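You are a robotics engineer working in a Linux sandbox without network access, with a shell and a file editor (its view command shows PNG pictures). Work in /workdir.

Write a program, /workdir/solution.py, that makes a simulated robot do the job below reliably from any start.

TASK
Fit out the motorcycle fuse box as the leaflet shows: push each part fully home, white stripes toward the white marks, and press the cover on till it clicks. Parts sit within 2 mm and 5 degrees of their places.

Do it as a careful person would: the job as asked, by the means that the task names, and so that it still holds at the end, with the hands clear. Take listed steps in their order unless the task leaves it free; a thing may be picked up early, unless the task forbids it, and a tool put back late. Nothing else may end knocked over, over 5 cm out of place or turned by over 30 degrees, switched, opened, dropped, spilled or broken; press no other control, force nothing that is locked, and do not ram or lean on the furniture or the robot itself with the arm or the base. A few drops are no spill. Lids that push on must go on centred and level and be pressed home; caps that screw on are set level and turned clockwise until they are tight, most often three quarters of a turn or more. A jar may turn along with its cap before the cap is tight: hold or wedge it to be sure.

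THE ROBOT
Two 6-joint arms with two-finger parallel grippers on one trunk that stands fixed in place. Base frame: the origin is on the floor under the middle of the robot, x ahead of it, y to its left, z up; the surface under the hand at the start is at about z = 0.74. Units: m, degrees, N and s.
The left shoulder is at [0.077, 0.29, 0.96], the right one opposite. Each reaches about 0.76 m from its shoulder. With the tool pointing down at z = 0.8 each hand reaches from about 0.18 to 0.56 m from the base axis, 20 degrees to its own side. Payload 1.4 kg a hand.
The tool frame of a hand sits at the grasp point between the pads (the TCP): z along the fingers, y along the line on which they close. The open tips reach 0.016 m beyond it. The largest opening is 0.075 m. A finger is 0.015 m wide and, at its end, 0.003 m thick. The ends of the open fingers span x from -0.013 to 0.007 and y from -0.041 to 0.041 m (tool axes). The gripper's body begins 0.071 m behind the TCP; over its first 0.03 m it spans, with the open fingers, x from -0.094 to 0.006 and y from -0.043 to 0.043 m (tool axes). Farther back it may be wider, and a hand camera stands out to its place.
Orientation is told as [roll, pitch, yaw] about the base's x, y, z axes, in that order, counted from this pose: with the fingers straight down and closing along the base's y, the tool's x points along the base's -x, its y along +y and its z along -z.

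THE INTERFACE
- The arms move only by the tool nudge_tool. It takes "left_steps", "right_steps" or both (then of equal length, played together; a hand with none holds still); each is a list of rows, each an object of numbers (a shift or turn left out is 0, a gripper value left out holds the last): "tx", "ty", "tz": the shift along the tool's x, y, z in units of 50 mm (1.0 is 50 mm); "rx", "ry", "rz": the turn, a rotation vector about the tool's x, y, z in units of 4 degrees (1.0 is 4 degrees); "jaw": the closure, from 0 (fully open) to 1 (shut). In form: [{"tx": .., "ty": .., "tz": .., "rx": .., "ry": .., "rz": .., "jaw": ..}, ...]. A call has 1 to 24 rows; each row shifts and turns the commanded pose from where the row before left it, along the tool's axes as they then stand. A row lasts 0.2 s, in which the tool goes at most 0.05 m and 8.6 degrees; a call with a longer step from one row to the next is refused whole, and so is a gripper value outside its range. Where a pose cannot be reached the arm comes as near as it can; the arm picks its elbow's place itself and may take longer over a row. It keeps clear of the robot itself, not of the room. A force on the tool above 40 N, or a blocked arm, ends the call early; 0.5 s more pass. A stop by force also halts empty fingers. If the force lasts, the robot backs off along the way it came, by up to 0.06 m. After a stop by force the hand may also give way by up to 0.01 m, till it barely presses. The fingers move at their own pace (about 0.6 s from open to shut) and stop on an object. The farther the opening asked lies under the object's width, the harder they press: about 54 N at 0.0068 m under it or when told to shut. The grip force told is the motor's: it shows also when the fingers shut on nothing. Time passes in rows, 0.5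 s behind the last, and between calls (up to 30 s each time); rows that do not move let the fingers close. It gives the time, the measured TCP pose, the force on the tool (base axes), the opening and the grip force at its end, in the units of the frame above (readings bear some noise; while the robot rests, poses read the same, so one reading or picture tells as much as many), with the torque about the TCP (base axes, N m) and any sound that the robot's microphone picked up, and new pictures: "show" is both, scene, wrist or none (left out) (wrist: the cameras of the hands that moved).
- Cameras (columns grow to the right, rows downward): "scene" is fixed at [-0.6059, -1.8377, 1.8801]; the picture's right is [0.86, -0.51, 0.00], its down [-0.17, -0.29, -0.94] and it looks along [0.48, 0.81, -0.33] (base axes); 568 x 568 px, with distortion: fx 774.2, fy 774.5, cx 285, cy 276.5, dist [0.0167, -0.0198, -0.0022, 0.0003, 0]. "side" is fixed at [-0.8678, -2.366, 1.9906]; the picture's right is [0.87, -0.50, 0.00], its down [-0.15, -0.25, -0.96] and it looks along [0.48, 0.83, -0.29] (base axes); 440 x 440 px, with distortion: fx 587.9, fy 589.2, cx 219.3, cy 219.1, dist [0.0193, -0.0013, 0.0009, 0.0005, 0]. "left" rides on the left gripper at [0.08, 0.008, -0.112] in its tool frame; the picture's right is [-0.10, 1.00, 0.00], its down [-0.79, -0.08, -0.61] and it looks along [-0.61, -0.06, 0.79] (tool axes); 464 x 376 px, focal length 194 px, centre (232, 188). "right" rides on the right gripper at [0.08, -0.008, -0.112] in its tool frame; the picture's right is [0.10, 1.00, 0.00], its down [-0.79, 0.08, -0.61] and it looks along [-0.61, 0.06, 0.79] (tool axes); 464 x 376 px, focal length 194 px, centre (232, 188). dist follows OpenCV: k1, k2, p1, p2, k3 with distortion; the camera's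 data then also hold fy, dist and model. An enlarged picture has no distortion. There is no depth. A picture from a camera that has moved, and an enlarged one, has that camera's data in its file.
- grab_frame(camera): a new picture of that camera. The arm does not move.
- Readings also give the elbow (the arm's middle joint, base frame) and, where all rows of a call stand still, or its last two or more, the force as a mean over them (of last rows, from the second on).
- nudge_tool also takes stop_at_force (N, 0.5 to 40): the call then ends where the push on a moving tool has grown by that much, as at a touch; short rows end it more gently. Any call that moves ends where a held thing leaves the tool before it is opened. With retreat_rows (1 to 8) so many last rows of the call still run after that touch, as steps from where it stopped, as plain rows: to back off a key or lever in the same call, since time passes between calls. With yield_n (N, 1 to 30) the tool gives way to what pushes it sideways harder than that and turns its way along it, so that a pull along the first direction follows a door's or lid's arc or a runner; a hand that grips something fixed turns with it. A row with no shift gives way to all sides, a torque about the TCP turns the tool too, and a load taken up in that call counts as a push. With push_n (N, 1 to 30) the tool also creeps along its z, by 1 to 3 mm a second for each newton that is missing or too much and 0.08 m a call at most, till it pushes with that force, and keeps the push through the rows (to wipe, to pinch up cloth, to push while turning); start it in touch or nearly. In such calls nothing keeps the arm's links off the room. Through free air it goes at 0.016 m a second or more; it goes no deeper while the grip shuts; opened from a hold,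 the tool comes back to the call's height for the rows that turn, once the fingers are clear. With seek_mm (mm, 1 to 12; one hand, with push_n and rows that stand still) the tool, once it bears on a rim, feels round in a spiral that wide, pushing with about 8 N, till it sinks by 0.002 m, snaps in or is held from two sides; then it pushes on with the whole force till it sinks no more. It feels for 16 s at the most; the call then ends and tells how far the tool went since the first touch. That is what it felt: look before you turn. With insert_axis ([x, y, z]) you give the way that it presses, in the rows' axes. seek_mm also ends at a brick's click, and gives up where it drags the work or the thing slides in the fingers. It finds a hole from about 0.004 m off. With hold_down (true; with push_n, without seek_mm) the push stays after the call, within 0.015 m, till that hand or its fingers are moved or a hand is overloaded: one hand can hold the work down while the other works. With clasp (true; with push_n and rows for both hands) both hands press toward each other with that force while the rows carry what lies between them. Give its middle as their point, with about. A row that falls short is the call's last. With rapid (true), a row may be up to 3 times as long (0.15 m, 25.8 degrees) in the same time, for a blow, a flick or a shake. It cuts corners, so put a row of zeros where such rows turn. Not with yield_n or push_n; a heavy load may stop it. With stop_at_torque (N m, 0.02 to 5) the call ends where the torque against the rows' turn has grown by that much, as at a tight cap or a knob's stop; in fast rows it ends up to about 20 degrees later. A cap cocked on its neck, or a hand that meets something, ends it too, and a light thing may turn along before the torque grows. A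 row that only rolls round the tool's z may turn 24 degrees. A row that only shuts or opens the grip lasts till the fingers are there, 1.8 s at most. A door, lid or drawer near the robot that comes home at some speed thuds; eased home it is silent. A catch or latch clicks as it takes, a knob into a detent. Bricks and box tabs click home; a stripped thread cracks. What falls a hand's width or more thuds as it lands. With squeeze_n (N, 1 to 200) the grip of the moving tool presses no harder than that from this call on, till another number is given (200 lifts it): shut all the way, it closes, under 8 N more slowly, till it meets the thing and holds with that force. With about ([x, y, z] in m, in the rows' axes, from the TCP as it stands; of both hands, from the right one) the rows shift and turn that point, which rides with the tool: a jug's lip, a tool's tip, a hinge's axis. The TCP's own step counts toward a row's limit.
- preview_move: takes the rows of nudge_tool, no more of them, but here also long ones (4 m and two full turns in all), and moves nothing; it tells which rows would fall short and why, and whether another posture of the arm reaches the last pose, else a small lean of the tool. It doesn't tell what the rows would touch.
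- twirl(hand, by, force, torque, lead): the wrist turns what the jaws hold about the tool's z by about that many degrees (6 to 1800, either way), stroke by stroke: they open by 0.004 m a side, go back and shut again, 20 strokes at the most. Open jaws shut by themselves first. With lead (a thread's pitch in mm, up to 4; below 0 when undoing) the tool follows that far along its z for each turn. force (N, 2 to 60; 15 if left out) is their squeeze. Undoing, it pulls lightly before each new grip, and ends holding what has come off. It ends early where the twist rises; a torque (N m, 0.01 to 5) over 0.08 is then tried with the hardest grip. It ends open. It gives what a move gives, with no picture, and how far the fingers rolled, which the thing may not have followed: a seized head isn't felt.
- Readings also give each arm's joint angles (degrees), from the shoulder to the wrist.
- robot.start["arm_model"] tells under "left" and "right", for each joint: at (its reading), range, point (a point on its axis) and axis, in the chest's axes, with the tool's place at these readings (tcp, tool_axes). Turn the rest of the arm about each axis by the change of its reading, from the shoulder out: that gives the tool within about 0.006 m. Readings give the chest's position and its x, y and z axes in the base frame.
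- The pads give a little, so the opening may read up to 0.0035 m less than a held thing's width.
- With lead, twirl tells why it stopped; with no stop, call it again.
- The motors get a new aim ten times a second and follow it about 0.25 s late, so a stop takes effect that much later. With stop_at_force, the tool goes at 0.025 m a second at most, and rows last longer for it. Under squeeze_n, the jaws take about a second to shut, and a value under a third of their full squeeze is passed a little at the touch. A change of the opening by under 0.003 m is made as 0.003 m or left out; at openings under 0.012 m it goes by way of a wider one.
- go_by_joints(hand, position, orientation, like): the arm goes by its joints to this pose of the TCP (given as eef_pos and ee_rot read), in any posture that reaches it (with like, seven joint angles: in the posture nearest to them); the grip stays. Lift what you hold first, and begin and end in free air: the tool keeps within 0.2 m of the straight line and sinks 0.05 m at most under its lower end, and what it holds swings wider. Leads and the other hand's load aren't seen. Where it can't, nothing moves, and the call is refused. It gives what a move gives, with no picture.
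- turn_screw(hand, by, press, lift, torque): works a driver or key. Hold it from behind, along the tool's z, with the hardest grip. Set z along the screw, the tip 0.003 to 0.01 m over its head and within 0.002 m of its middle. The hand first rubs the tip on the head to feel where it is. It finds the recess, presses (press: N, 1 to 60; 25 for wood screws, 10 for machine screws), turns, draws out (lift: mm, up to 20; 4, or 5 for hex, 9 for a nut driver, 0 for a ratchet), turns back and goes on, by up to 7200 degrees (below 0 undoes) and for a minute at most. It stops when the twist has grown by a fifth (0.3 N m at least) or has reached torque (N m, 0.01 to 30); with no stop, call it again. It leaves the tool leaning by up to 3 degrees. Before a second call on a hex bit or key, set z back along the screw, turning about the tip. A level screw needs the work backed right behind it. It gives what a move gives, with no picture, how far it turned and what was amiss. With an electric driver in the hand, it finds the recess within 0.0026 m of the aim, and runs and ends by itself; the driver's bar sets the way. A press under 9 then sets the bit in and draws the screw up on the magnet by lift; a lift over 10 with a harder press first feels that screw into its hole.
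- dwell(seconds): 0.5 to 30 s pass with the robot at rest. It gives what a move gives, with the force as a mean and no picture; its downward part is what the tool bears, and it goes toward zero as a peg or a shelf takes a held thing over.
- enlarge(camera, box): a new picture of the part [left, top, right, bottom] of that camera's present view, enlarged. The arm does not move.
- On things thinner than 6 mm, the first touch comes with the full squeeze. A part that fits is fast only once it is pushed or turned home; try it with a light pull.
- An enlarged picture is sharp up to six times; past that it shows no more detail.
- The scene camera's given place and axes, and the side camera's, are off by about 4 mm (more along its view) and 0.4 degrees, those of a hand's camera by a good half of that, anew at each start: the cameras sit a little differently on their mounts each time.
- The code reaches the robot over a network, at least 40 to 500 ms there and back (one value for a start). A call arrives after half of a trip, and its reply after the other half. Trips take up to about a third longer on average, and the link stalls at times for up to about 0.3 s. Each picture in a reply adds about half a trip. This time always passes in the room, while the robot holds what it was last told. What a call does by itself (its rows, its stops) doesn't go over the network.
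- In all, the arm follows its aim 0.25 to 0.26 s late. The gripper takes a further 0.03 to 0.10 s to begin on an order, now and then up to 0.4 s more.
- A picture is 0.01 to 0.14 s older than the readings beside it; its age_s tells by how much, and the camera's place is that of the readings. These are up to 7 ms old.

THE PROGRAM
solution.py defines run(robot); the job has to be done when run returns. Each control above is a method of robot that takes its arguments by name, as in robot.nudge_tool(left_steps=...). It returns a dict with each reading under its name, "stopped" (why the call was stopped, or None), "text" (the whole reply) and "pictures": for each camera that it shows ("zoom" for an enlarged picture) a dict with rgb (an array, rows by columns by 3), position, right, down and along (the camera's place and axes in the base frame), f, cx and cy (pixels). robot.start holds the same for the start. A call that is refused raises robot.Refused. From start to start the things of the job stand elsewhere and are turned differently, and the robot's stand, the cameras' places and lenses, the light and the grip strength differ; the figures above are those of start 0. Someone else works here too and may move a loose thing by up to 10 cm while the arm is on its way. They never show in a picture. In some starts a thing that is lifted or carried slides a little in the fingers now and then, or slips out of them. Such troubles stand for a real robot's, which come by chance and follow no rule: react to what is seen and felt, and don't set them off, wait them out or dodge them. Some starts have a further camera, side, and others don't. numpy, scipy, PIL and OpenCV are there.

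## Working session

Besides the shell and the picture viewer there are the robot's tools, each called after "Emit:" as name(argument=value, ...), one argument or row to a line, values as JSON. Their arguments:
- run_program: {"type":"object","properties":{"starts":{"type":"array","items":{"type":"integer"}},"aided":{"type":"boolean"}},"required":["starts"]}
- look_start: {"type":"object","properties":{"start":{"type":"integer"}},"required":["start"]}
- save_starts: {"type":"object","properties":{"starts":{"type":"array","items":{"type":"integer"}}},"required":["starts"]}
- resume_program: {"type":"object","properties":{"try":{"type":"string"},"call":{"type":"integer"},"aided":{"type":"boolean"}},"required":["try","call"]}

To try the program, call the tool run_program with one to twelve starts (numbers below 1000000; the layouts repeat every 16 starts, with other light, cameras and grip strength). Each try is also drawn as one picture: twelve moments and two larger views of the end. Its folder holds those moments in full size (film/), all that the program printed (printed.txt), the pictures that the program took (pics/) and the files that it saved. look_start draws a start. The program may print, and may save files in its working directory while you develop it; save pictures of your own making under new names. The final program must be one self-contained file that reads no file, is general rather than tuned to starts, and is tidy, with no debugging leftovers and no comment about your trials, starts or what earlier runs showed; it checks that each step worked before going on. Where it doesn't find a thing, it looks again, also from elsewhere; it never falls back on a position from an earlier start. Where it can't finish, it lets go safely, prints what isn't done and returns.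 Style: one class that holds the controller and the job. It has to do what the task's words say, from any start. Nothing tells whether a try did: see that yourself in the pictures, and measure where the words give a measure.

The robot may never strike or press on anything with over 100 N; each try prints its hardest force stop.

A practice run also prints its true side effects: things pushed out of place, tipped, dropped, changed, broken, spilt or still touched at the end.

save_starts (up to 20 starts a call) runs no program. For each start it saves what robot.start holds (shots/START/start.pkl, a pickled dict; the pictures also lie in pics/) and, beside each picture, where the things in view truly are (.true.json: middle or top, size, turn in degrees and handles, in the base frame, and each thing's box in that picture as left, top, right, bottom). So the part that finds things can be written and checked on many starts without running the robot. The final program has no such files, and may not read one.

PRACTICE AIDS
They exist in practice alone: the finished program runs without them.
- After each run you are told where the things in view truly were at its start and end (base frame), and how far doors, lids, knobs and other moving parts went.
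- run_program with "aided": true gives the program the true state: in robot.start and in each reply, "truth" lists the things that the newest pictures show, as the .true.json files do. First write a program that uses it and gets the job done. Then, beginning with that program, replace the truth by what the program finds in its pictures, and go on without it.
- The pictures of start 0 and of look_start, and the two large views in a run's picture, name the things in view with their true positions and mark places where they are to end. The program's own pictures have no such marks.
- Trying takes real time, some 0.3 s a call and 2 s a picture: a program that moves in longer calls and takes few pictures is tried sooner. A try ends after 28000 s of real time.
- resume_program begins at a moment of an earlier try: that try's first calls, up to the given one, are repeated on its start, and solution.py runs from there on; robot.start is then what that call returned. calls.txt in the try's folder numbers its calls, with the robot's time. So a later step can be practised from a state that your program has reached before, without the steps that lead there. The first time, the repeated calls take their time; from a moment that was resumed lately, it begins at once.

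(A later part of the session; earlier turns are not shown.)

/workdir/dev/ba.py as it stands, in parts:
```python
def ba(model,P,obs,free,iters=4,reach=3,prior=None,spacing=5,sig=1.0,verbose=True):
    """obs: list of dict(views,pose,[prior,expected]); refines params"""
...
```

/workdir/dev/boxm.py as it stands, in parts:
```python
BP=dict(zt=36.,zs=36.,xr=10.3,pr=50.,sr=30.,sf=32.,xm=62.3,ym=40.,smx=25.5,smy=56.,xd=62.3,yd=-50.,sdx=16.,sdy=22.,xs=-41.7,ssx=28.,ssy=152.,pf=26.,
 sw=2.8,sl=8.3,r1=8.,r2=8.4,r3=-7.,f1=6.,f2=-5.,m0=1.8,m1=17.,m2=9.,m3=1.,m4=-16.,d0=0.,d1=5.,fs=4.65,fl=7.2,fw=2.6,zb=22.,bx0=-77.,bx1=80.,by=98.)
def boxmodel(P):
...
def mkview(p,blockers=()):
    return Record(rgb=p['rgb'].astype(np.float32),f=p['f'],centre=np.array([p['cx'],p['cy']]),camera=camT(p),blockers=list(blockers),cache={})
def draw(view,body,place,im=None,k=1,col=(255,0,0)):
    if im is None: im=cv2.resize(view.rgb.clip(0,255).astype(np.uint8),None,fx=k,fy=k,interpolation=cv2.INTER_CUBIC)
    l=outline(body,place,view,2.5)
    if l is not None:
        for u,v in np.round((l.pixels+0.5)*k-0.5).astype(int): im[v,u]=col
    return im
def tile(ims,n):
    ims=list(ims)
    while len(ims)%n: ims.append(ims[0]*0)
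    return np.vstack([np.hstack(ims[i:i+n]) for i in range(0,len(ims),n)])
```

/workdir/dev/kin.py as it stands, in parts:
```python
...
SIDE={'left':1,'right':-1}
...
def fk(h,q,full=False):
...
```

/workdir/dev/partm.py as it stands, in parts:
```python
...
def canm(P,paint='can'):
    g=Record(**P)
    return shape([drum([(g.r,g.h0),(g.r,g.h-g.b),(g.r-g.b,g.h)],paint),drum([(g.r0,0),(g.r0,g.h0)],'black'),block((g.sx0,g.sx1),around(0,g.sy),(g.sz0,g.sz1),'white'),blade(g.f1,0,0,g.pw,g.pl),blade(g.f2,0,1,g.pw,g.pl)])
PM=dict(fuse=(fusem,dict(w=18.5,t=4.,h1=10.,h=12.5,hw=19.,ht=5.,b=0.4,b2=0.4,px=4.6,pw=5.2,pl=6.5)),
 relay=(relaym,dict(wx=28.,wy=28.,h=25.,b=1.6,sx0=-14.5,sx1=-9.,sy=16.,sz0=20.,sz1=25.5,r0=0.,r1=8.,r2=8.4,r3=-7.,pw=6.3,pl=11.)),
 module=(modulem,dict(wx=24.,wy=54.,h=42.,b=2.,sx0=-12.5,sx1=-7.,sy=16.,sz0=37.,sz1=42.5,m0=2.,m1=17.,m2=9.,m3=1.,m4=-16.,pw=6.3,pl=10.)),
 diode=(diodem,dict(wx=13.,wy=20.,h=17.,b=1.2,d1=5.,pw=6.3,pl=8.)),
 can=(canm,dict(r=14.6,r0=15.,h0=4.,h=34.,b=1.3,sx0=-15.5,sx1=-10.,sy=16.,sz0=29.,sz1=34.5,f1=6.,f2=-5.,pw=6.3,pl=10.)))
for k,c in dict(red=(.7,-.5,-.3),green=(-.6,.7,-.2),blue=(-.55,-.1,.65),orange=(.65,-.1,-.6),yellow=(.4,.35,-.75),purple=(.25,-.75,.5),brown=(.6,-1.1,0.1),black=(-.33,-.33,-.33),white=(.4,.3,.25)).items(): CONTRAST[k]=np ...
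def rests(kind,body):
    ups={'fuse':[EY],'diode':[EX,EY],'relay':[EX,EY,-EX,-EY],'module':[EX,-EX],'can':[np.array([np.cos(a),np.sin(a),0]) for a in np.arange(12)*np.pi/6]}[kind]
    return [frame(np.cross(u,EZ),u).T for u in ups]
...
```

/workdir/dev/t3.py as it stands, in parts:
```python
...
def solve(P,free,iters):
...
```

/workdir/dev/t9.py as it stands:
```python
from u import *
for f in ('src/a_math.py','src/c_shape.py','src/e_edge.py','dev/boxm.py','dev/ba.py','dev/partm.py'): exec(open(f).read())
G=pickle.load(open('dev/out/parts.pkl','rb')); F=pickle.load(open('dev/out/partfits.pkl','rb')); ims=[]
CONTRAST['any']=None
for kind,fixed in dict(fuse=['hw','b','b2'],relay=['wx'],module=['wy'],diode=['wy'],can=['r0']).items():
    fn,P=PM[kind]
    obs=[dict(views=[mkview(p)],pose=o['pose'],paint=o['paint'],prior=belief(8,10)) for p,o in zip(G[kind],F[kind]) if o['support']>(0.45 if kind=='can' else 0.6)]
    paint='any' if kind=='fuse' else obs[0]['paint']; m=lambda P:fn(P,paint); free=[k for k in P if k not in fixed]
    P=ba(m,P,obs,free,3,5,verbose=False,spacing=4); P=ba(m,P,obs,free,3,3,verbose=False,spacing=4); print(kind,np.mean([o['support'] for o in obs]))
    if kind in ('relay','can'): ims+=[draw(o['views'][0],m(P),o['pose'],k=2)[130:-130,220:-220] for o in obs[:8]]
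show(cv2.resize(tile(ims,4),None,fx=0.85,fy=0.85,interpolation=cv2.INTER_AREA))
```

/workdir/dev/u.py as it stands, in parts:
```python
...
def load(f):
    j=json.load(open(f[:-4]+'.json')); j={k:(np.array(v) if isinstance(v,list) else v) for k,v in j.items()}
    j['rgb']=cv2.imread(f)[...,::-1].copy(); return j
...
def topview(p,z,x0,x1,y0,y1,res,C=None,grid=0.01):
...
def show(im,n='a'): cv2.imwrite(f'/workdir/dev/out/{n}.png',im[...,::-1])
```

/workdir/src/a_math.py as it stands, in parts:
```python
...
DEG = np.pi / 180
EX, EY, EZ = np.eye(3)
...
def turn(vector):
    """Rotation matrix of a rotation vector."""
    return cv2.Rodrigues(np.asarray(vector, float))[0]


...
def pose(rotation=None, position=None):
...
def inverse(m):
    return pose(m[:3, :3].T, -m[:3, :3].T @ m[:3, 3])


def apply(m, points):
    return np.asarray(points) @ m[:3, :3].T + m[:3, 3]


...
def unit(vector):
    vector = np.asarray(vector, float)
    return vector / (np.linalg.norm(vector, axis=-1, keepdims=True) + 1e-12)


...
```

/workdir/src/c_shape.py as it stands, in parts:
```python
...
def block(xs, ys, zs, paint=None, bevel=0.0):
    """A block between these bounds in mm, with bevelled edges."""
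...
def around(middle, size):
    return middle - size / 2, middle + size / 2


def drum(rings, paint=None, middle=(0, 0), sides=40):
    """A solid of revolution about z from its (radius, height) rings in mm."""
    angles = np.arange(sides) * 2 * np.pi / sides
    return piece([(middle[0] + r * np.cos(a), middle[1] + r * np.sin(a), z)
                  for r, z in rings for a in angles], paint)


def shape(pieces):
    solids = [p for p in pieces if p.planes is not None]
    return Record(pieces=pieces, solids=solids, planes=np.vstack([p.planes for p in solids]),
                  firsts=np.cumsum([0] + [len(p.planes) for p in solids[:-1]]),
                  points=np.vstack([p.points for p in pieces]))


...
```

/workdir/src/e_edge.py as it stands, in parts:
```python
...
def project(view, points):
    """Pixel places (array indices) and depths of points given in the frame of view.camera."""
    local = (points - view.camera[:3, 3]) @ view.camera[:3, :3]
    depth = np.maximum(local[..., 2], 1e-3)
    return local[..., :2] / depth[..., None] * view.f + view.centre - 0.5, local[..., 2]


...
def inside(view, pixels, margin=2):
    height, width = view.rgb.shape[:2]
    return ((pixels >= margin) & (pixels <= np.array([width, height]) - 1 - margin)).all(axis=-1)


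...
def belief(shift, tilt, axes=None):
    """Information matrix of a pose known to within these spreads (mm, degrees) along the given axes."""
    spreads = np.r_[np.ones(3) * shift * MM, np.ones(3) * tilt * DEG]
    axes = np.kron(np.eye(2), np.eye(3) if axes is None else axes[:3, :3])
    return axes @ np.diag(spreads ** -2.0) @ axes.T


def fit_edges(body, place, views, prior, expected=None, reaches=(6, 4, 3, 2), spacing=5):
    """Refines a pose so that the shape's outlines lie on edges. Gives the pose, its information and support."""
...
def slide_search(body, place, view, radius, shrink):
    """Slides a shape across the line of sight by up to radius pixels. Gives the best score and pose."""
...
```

View /workdir/dev/out/a.png

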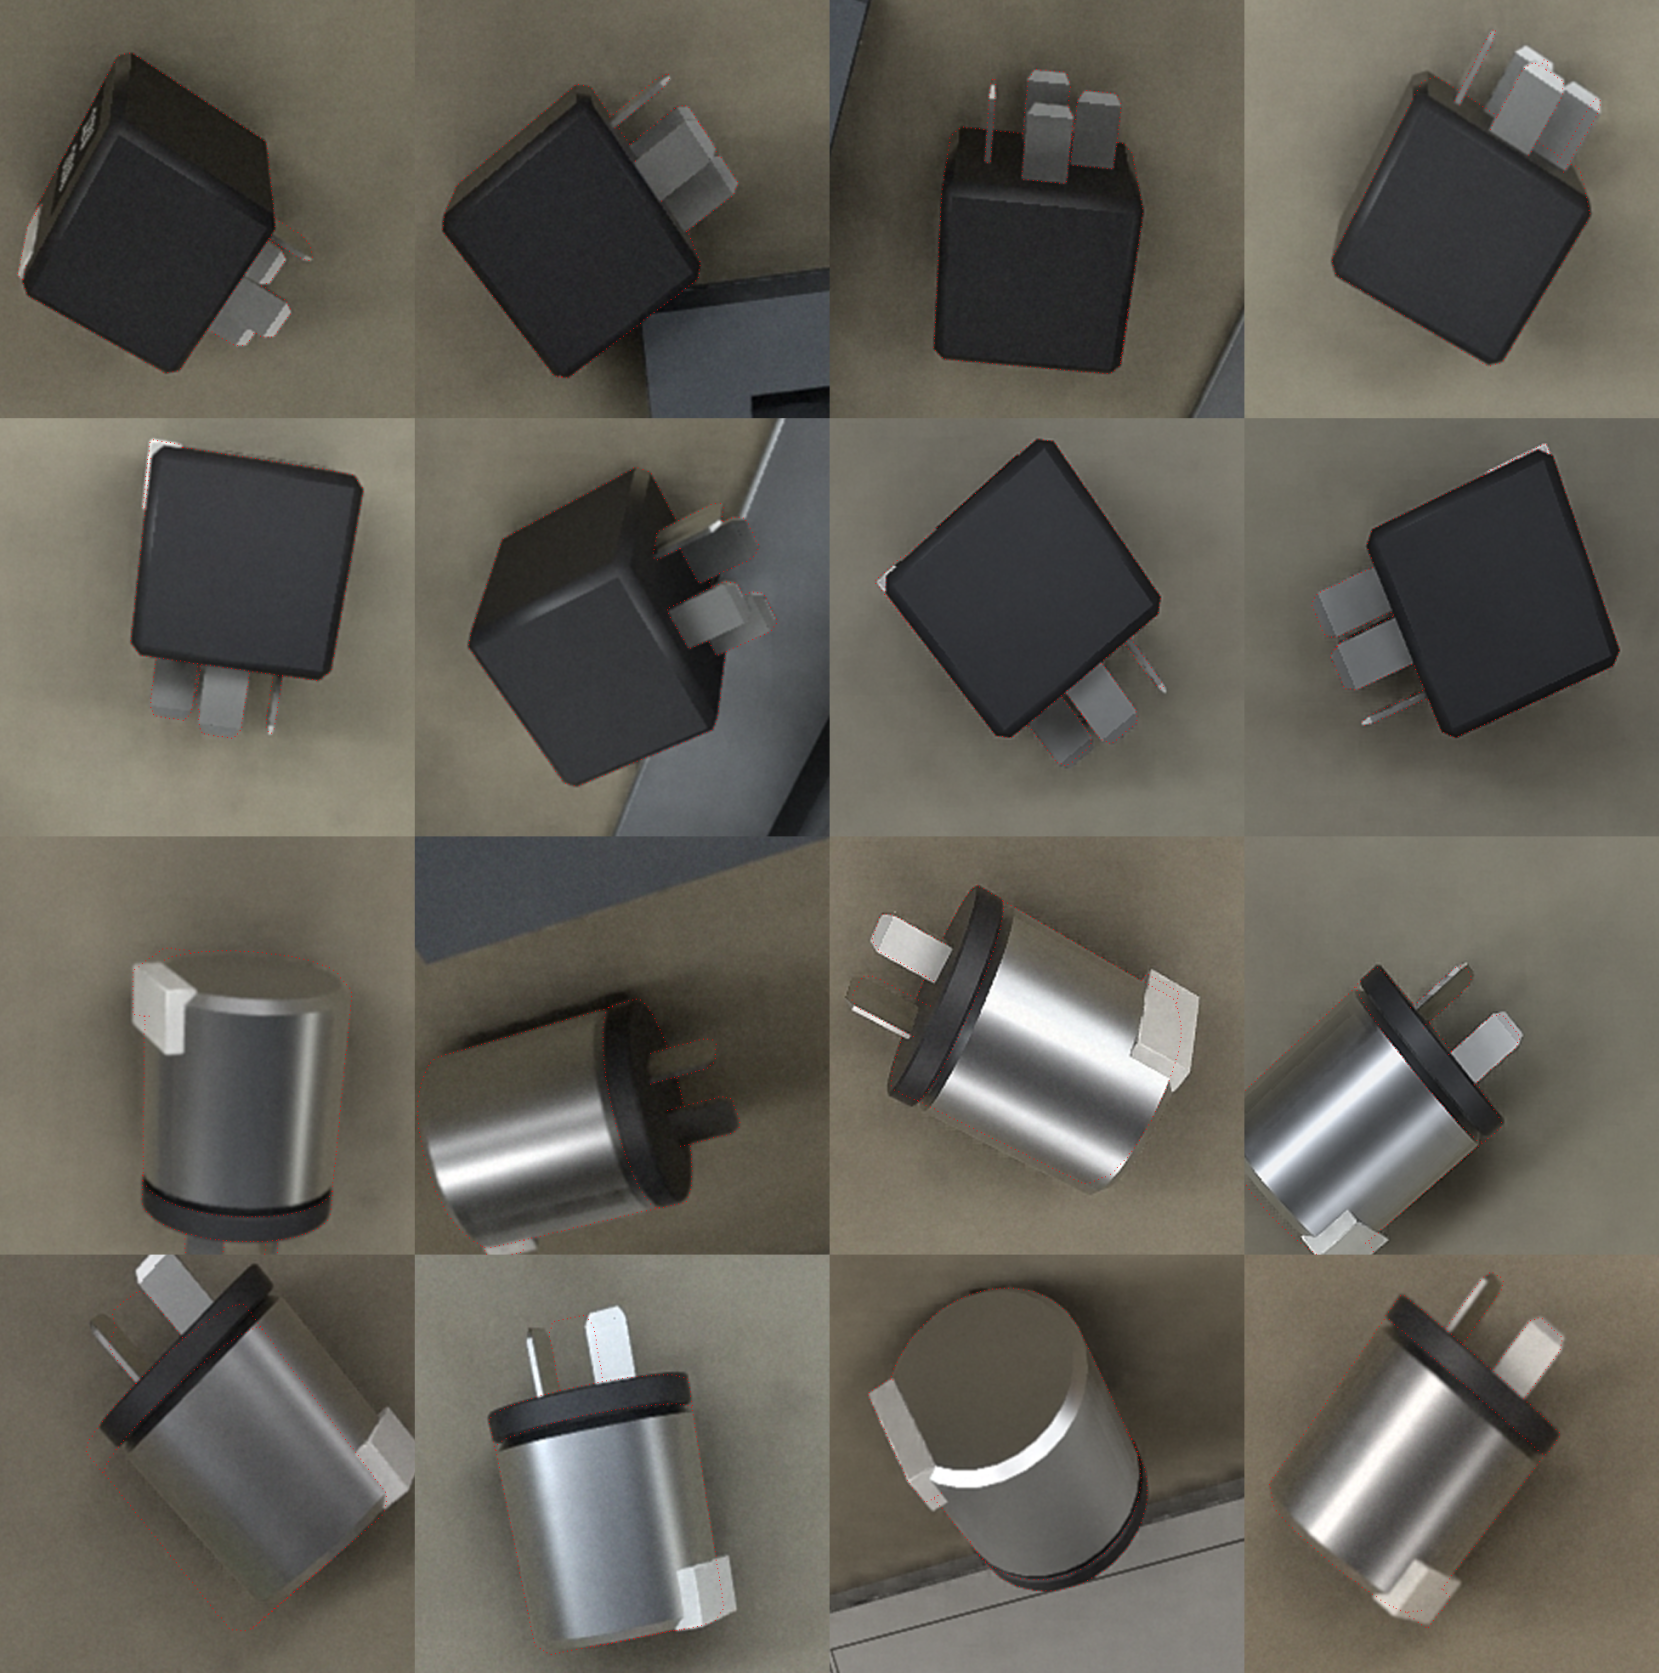

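```bash
cd /workdir && python3 - <<'EOF'
s=open('dev/partm.py').read()
a=s.index("PM=dict("); b=s.index("for k,c in dict(red")
s=s[:a]+'''PM=dict(fuse=(fusem,dict(w=18.3,t=4.6,h1=10.4,h=12.4,hw=19.1,ht=5.4,b=0.4,b2=0.4,px=4.6,pw=5.2,pl=6.8)),
 relay=(relaym,dict(wx=28.,wy=28.,h=26.,b=1.5,sx0=-14.4,sx1=-10.,sy=16.,sz0=18.,sz1=26.4,r0=0.,r1=8.,r2=8.5,r3=-7.,pw=6.3,pl=10.)),
 module=(modulem,dict(wx=24.,wy=54.,h=42.,b=2.,sx0=-12.4,sx1=-8,sy=16.,sz0=34.,sz1=42.4,m0=2.,m1=17.,m2=9.,m3=1.,m4=-16.,pw=6.3,pl=10.)),
 diode=(diodem,dict(wx=13.,wy=20.,h=17.,b=1.,d1=5.,pw=6.3,pl=8.)),
 can=(canm,dict(r=14.4,r0=15.,h0=3.5,h1=3.5,h=34.,b=1.3,sx0=-14.9,sx1=-10.5,sy=16.,sz0=26.,sz1=34.4,f1=6.,f2=-5.,pw=6.3,pl=10.)))
'''+s[b:]
s=s.replace("drum([(g.r,g.h0),(g.r,g.h-g.b)","drum([(g.r-g.b,g.h1),(g.r,g.h1+g.b),(g.r,g.h-g.b)")
open('dev/partm.py','w').write(s)
EOF
sed -i "s/dict(fuse=\['hw','b','b2'\],relay=\['wx'\],module=\['wy'\],diode=\['wy'\],can=\['r0'\])/dict(can=['r0'])/; s/obs\[:8\]/obs[:12]/" dev/t9.py; sed -i 's/im\[v,u\]=col/im[v,u]=col; im[v:v+k,u:u+k]=col/' dev/boxm.py
export OMP_NUM_THREADS=1; python3 dev/t8.py; python3 dev/t9.py
```

```text
fuse 3.6 [0.95 0.95 0.88 0.84 0.83 0.97 0.81 0.9  0.95 0.93 0.94 0.95 0.9  0.96 0.97 0.93 0.84 0.89 0.94 0.98 0.93 0.94 0.89 0.92 0.94 0.86 0.91 0.97 0.95 0.87]
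relay 7.5 [0.93 0.83 0.91 0.91 0.92 0.9  0.89 0.9  0.91 0.94 0.88 0.88 0.93 0.92 0.93 0.95 0.88 0.92 0.75 0.9  0.93 0.94 0.95 0.93 0.95 0.9  0.9  0.92 0.87 0.93]
module 3.0 [0.92 0.27 0.94 0.54 0.89 0.87 0.96 0.92 0.94 0.93 0.97 0.94 0.88 0.97]
diode 1.8 [0.94 0.82 0.89 0.85 0.9  0.76 0.9  0.97 0.88 0.94 0.9  0.85 0.94 0.89]
can 5.6 [0.61 0.63 0.64 0.58 0.46 0.66 0.33 0.81 0.67 0.61 0.73 0.64 0.35 0.43]
r=14.81(0.03), h0=3.84(0.09), h1=3.81(0.12), h=34.42(0.09), b=1.44(0.11), sx0=-15.06(0.06), sx1=-10.97(0.15), sy=15.54(0.14), sz0=26.28(0.11), sz1=34.84(0.10), f1=6.12(0.05), f2=-5.02(0.05), pw=6.34(0.05), pl=10.52(0.06)
r=14.94(0.03), h0=3.91(0.10), h1=3.68(0.18), h=34.35(0.10), b=1.69(0.13), sx0=-15.05(0.06), sx1=-10.93(0.15), sy=15.86(0.14), sz0=26.24(0.11), sz1=34.68(0.11), f1=6.10(0.05), f2=-5.03(0.05), pw=6.35(0.05), pl=10.54(0.07)
can 0.7281790524867873
```

View /workdir/dev/out/a.png

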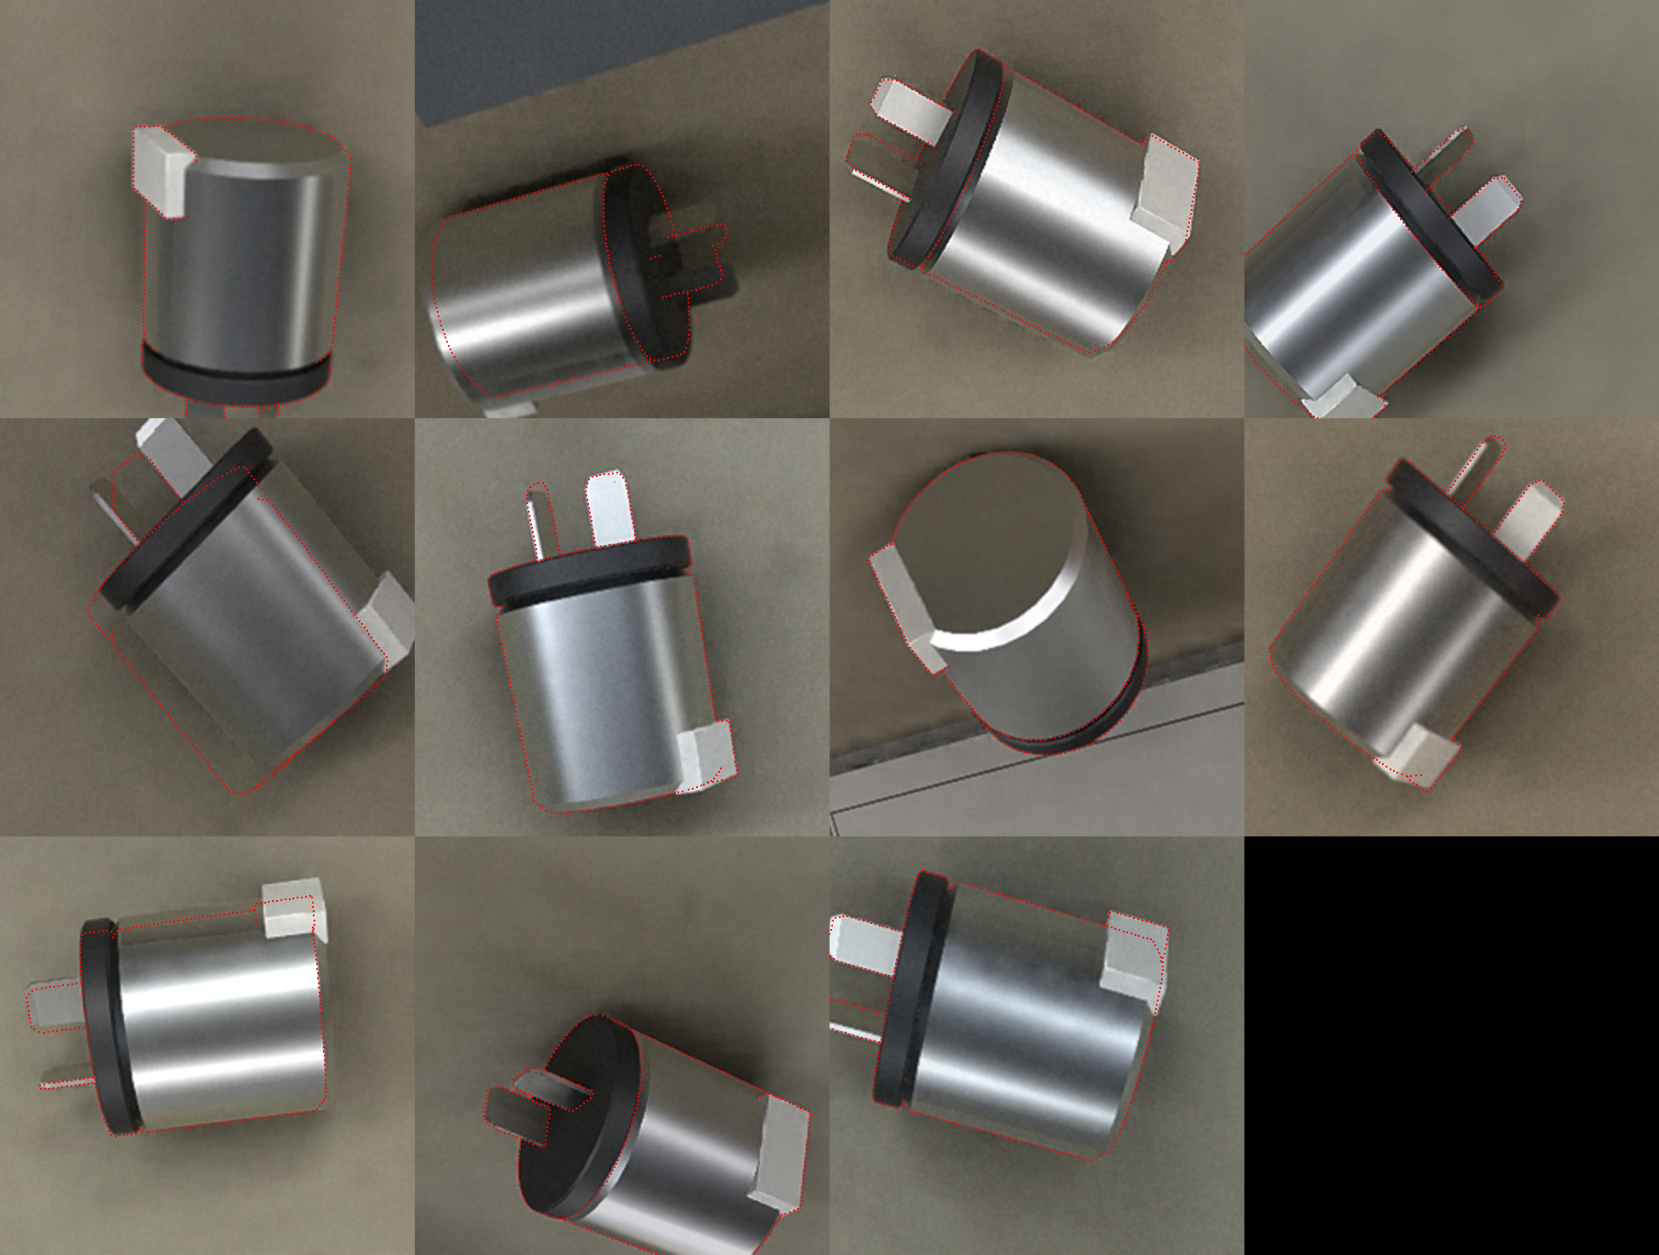

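```bash
cd /workdir
cat > dev/t10.py <<'EOF'
from u import *
for f in ('src/a_math.py','src/c_shape.py','src/e_edge.py','dev/boxm.py','dev/ba.py'): exec(open(f).read())
K=pickle.load(open('dev/out/kin.pkl','rb')); obs=[]
for s in (14,1,6,7):
    D=pickle.load(open(f'runs/009_start{s}/set.pkl','rb'))
    for h in SIDE:
        ps=[p for p in D['pics'] if p['kind']=='box' and p['h']==h]
        for p,l in zip(ps,K[s,h][1]):
            if l['sup']>0.88: obs.append(dict(views=[mkview(p)],pose=l['fit'],p=p))
def m(P):
    g=Record(**P); b=boxmodel(P)
    return shape(b.pieces+[block((g.px0,g.px1),around(0,g.py),(g.z0,g.zp),'any'),block((g.bx0,g.bx1),(-g.by,g.by),(g.zp,g.zb),'dark',g.bb)])
P=dict(BP,px0=-85.,px1=88.,py=230.,z0=0.,zp=3.,bb=3.)
o=obs[::4]
ims=[]
for ob in (obs[3],obs[100]):
    C=inverse(ob['pose'])@ob['views'][0].camera
    ims.append(topview(ob['p'],0.003,-0.13,0.22,-0.2,0.14,0.0004,C))
show(np.hstack(ims))
pickle.dump([(o['p'],o['pose']) for o in obs],open('dev/out/boxobs.pkl','wb'))
EOF
python3 dev/t10.py
```

```text
(no output)
```

View /workdir/dev/out/a.png

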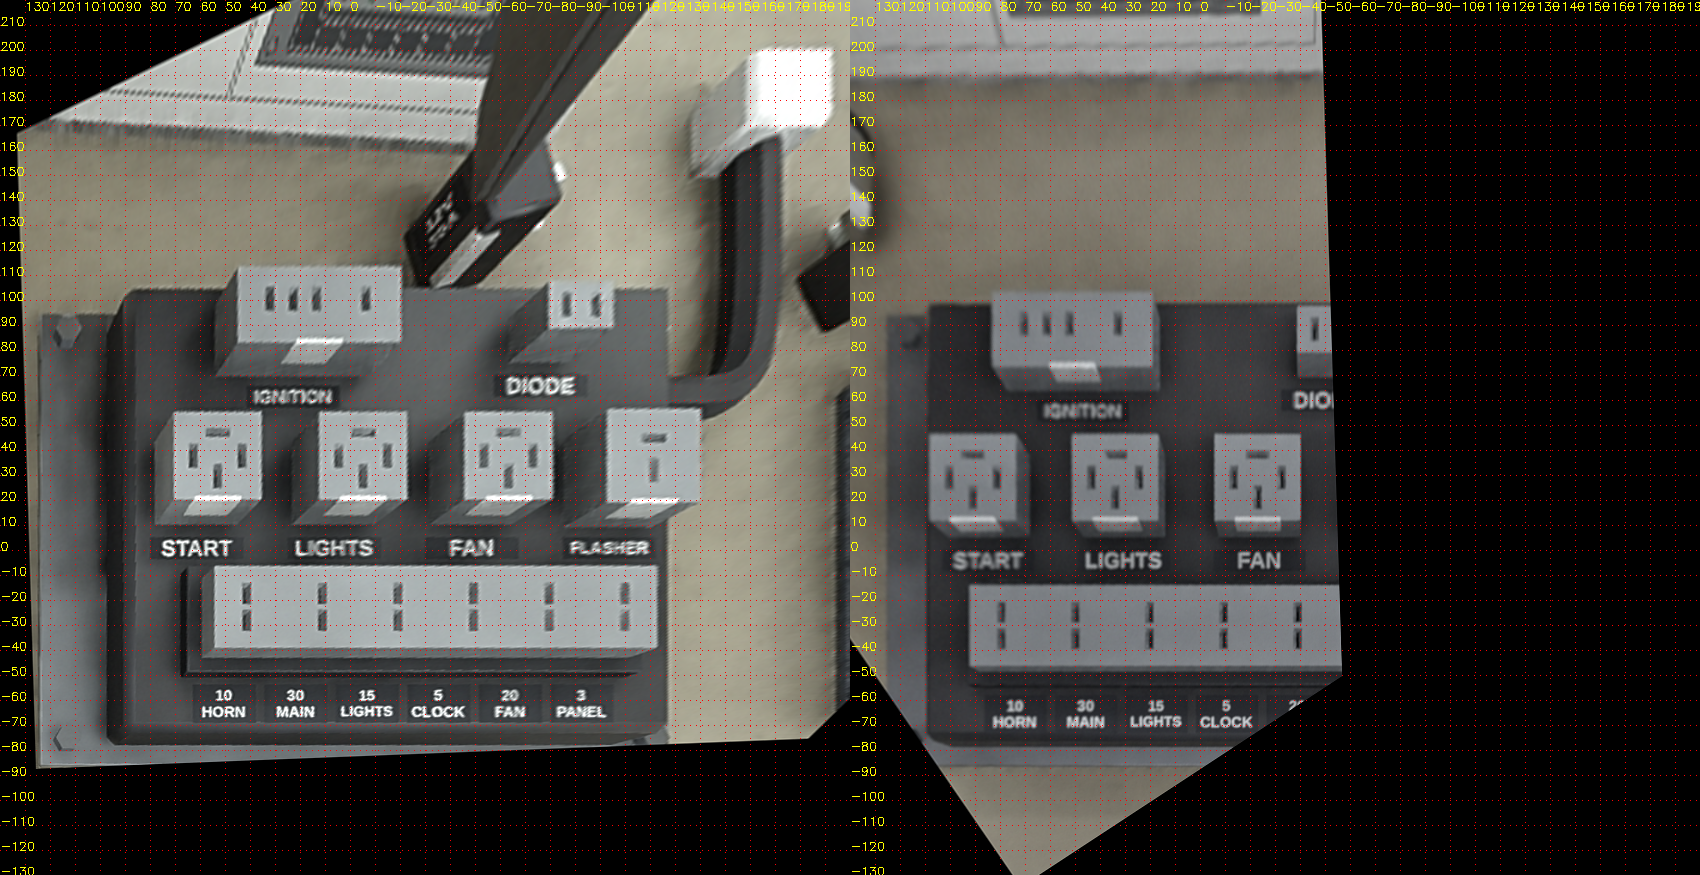

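```bash
cd /workdir && cat > dev/t10.py <<'EOF'
from u import *
for f in ('src/a_math.py','src/c_shape.py','src/e_edge.py','dev/boxm.py','dev/ba.py'): exec(open(f).read())
obs=[dict(views=[mkview(p)],pose=M,p=p) for p,M in pickle.load(open('dev/out/boxobs.pkl','rb'))]
def m(P):
    g=Record(**P); b=boxmodel({**P,'zb':10.})
    return shape(b.pieces+[block((g.px0,g.px1),around(0,g.py),(g.z0,g.zp),'any'),block((g.bx0,g.bx1),(-g.by,g.by),(g.zp,g.zb),'dark',g.bb),block(around(g.xs,g.lx),around(0,g.ly),(g.zb,g.lz),'dark')])
P=dict(BP,px0=-86.,px1=94.,py=250.,z0=0.,zp=3.,bb=2.,bx0=-78.,bx1=86.,by=100.,lx=36.,ly=160.,lz=26.)
o=obs[::3]
f1=['px0','px1','py','z0','zp','bb','bx0','bx1','by','zb']
P=ba(m,P,o,f1,2,7,sig=3,verbose=False); P=ba(m,P,o,f1,3,4,sig=3,verbose=False)
P=ba(m,P,o,[k for k in P if k not in ('zt','xr','pr','lx','ly','lz')],2,3,sig=2,verbose=False)
pickle.dump(P,open('dev/out/BP.pkl','wb'))
show(tile([draw(ob['views'][0],m(P),ob['pose'],k=2) for ob in (o[2],o[13],o[27],o[41])],2))
EOF
python3 dev/t10.py
```

```text
px0=-85.96(0.03), px1=92.80(0.06), py=249.32(0.07), z0=1.92(0.05), zp=4.46(0.04), bb=2.81(0.06), bx0=-79.33(0.03), bx1=83.98(0.05), by=99.70(0.03), zb=24.02(0.04)
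px0=-85.98(0.03), px1=92.78(0.06), py=249.11(0.07), z0=1.94(0.05), zp=4.75(0.04), bb=2.88(0.06), bx0=-79.41(0.02), bx1=83.84(0.05), by=99.71(0.03), zb=24.11(0.04)
zs=36.01(0.02), sr=30.34(0.02), sf=32.34(0.03), xm=62.28(0.03), ym=40.01(0.03), smx=26.32(0.05), smy=56.26(0.06), xd=62.34(0.04), yd=-50.00(0.04), sdx=16.26(0.06), sdy=22.25(0.07), xs=-41.59(0.02), ssx=28.26(0.02), ssy=152.23(0.05), pf=26.29(0.47), sw=2.88(0.10), sl=8.64(0.56), r1=7.83(0.45), r2=8.46(0.22), r3=-6.81(1.23), f1=6.04(0.44), f2=-4.98(1.00), m0=1.77(0.32), m1=16.93(0.15), m2=8.94(0.15), m3=0.93(0.15), m4=-16.06(0.14), d0=-0.22(0.34), d1=5.01(0.08), fs=4.65(2.00), fl=7.20(2.00), fw=2.66(1.96), zb=24.10(0.05), bx0=-79.41(0.03), bx1=83.98(0.05), by=99.82(0.03), px0=-86.00(0.04), px1=92.90(0.07), py=249.34(0.08), z0=1.91(0.05), zp=4.73(0.05), bb=2.92(0.06)
```

View /workdir/dev/out/a.png

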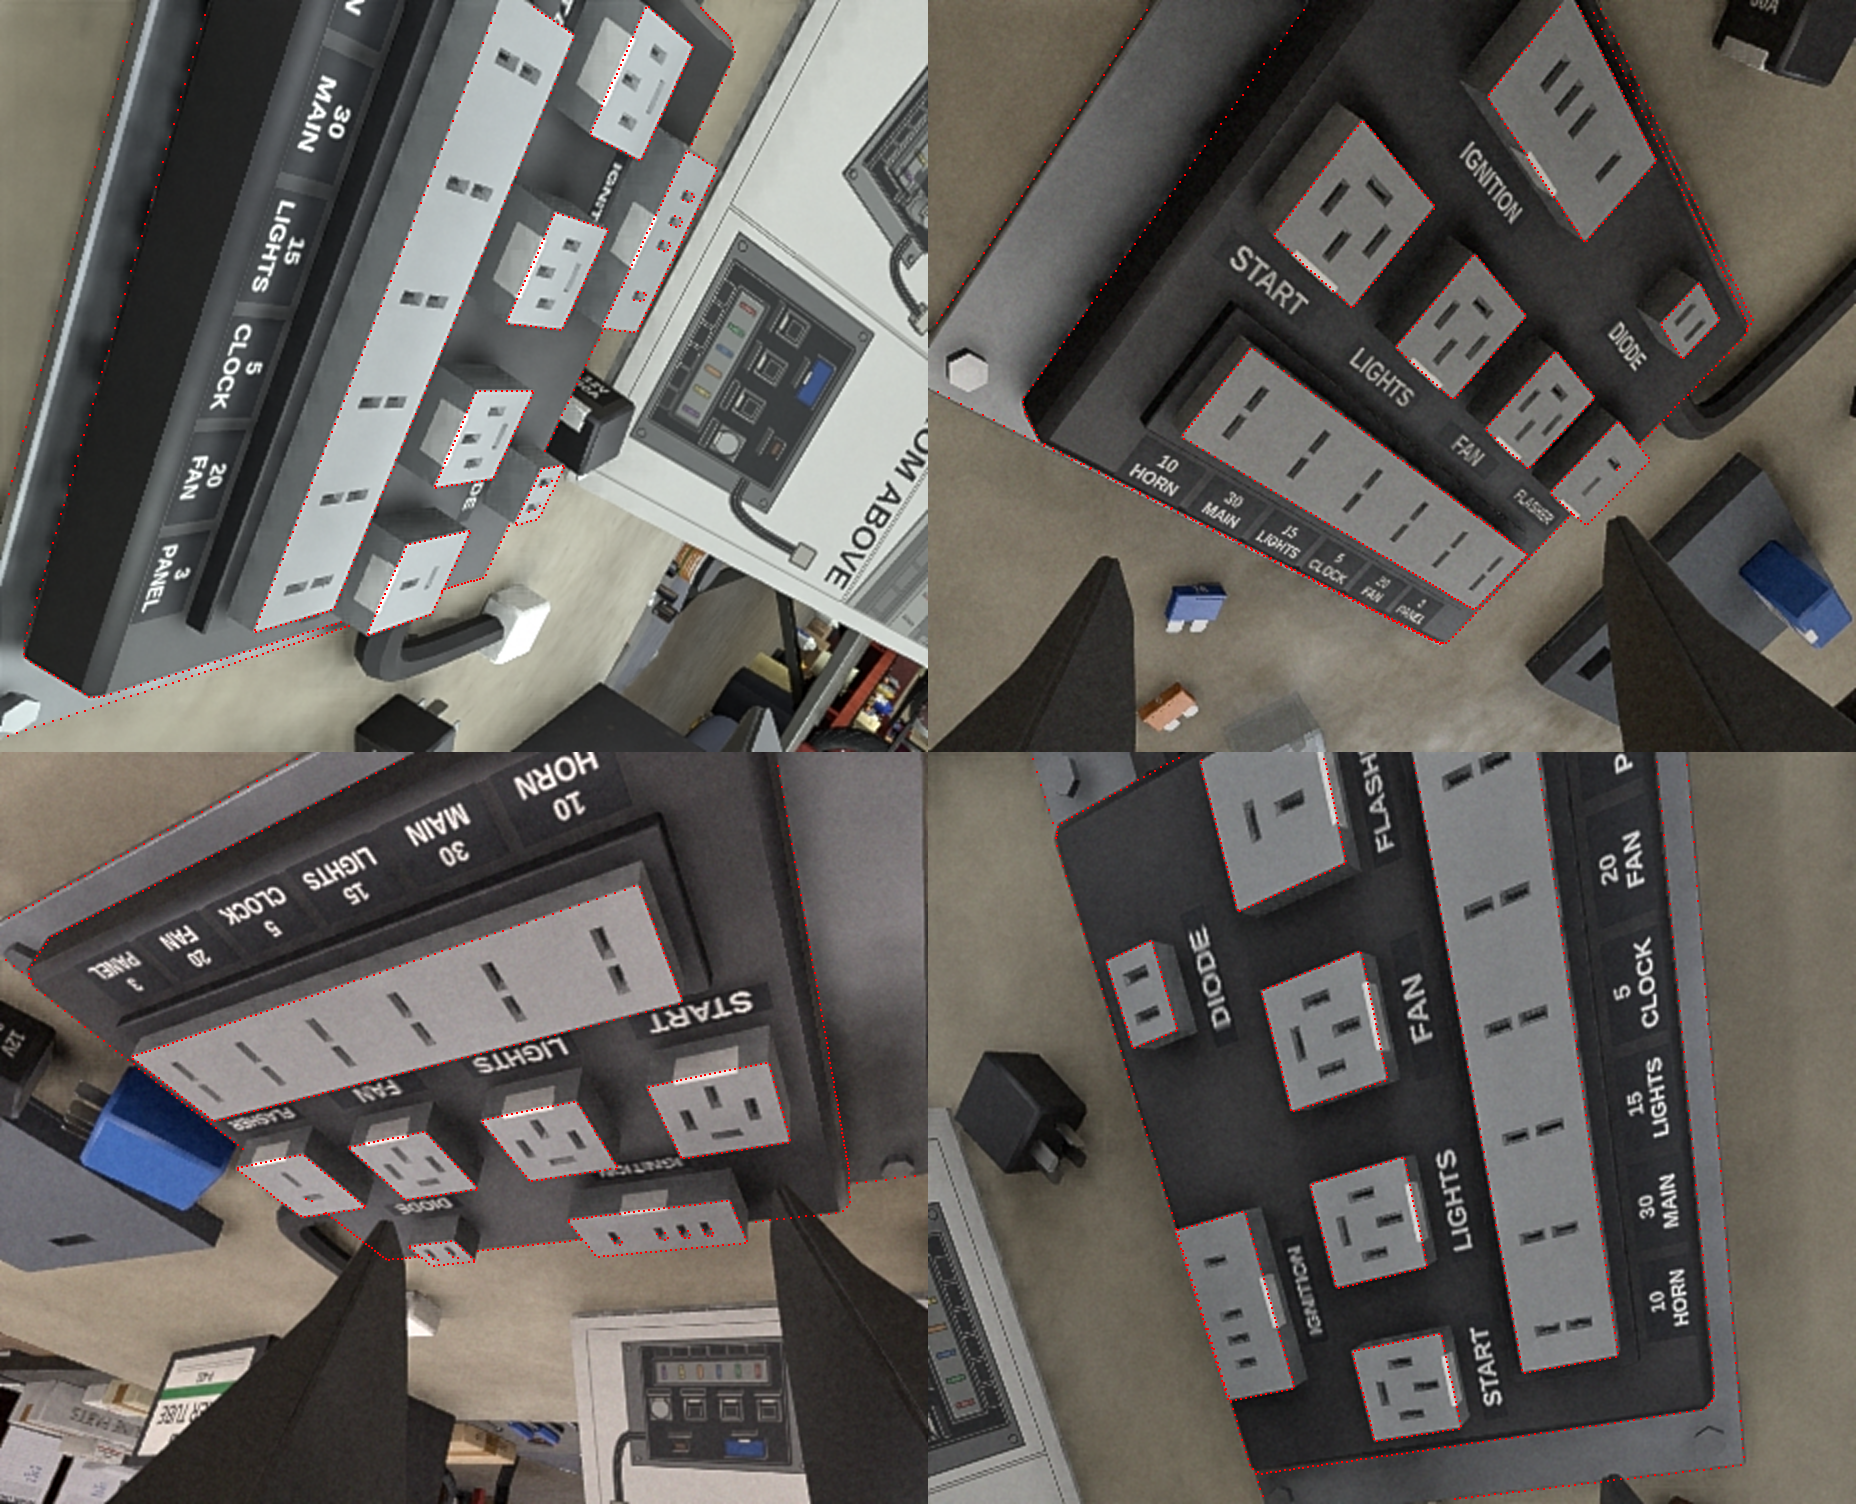

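```bash
cd /workdir && cat > dev/t11.py <<'EOF'
from u import *
for f in ('src/a_math.py','src/c_shape.py','src/e_edge.py','dev/boxm.py','dev/partm.py'): exec(open(f).read())
K=pickle.load(open('dev/out/kin.pkl','rb')); res=[]
fn,P=PM['relay']; Bm=fn(P); mid=np.array([0,0,0.008])
for s in (1,6,7):
    D=pickle.load(open(f'runs/009_start{s}/set.pkl','rb')); TR=pickle.load(open(f'runs/008_start{s+16}/set.pkl','rb'))['truth']
    for h in SIDE:
        ps=[p for p in D['pics'] if p['kind']=='box' and p['h']==h]; M0=K[s,h][0]
        for p,l in zip(ps,K[s,h][1]):
            if l['sup']<0.88: continue
            v=mkview(p); v.camera=M0@inverse(l['fit'])@v.camera
            for t in TR:
                if t['name']!='black relay' or t['tilt']!=90: continue
                px,d=project(v,np.array(t['centre']))
                if d<0 or not inside(v,px,40): continue
                c=[]
                for R in rests('relay',Bm):
                    for a in np.arange(24)*15*DEG:
                        Rr=turn(EZ*a)@R; c.append(slide_search(Bm,pose(Rr,np.array(t['centre'])-Rr@mid),v,12,2))
                c.sort(key=lambda a:-a[0]); r=max([fit_edges(Bm,M,[v],belief(8,(1,1,10)),reaches=(4,3,2,2),spacing=3) for _,M in c[:6]],key=evidence)
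                if r.support>0.8: res.append((s,t['centre'][0],t['centre'][1],*((apply(r.pose,mid)-t['centre'])*1000),*(unit(v.camera[:3,3]-t['centre']))))
res=np.array(res)
for k in sorted(set(map(tuple,res[:,:3]))):
    r=res[(res[:,:3]==k).all(1)]
    A=sum(np.eye(3)-np.outer(d,d) for d in r[:,6:]); b=sum((np.eye(3)-np.outer(d,d))@p for d,p in zip(r[:,6:],r[:,3:6]))
    print(k,len(r),np.median(r[:,3:6],0).round(1),np.linalg.solve(A+1e-3*np.eye(3),b).round(1))
EOF
python3 dev/t11.py
```

```text
(np.float64(1.0), np.float64(0.686), np.float64(-0.206)) 3 [-0.  -3.3  0.4] [-1.7 -0.3  1.9]
(np.float64(1.0), np.float64(0.689), np.float64(0.013)) 13 [0.8 0.6 0. ] [-2.2  0.7  2.2]
(np.float64(6.0), np.float64(0.727), np.float64(-0.275)) 1 [ 1.4 -2.7  0.1] [-0.3 -0.9  1.1]
(np.float64(7.0), np.float64(0.682), np.float64(-0.103)) 25 [ 0.1 -1.   0.5] [-1.9  0.1  2.1]
(np.float64(7.0), np.float64(0.69), np.float64(-0.3)) 1 [ 0.1 -3.4  0.8] [-1.1 -0.9  1.5]
```

```bash
cd /workdir && cat > dev/t12.py <<'EOF'
from u import *
for f in ('src/a_math.py','src/c_shape.py','src/e_edge.py','dev/boxm.py'): exec(open(f).read())
O=pickle.load(open('dev/out/boxobs.pkl','rb')); c=[]
for p,M in O:
    v=mkview(p); C=inverse(M)@v.camera; v.camera=C
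    px,d=project(v,np.array([[0.18,-0.15,0.01],[0.03,-0.13,0.01]]))
    if inside(v,px,5).all() and C[2,3]>0.16: c.append((C[1,3],p,C))
c.sort(key=lambda a:a[0]); ims=[]
for _,p,C in [c[0],c[2],c[len(c)//2],c[-1]]:
    print(C[:3,3]); ims.append(topview(p,0.010,0.0,0.21,-0.19,-0.08,0.0003,C))
show(np.hstack(ims))
EOF
python3 dev/t12.py
```

```text
[-0.2196 -0.0489  0.2486]
[-0.1419  0.025   0.1668]
[-0.0847  0.1456  0.2288]
[-0.1117  0.2787  0.1636]
```

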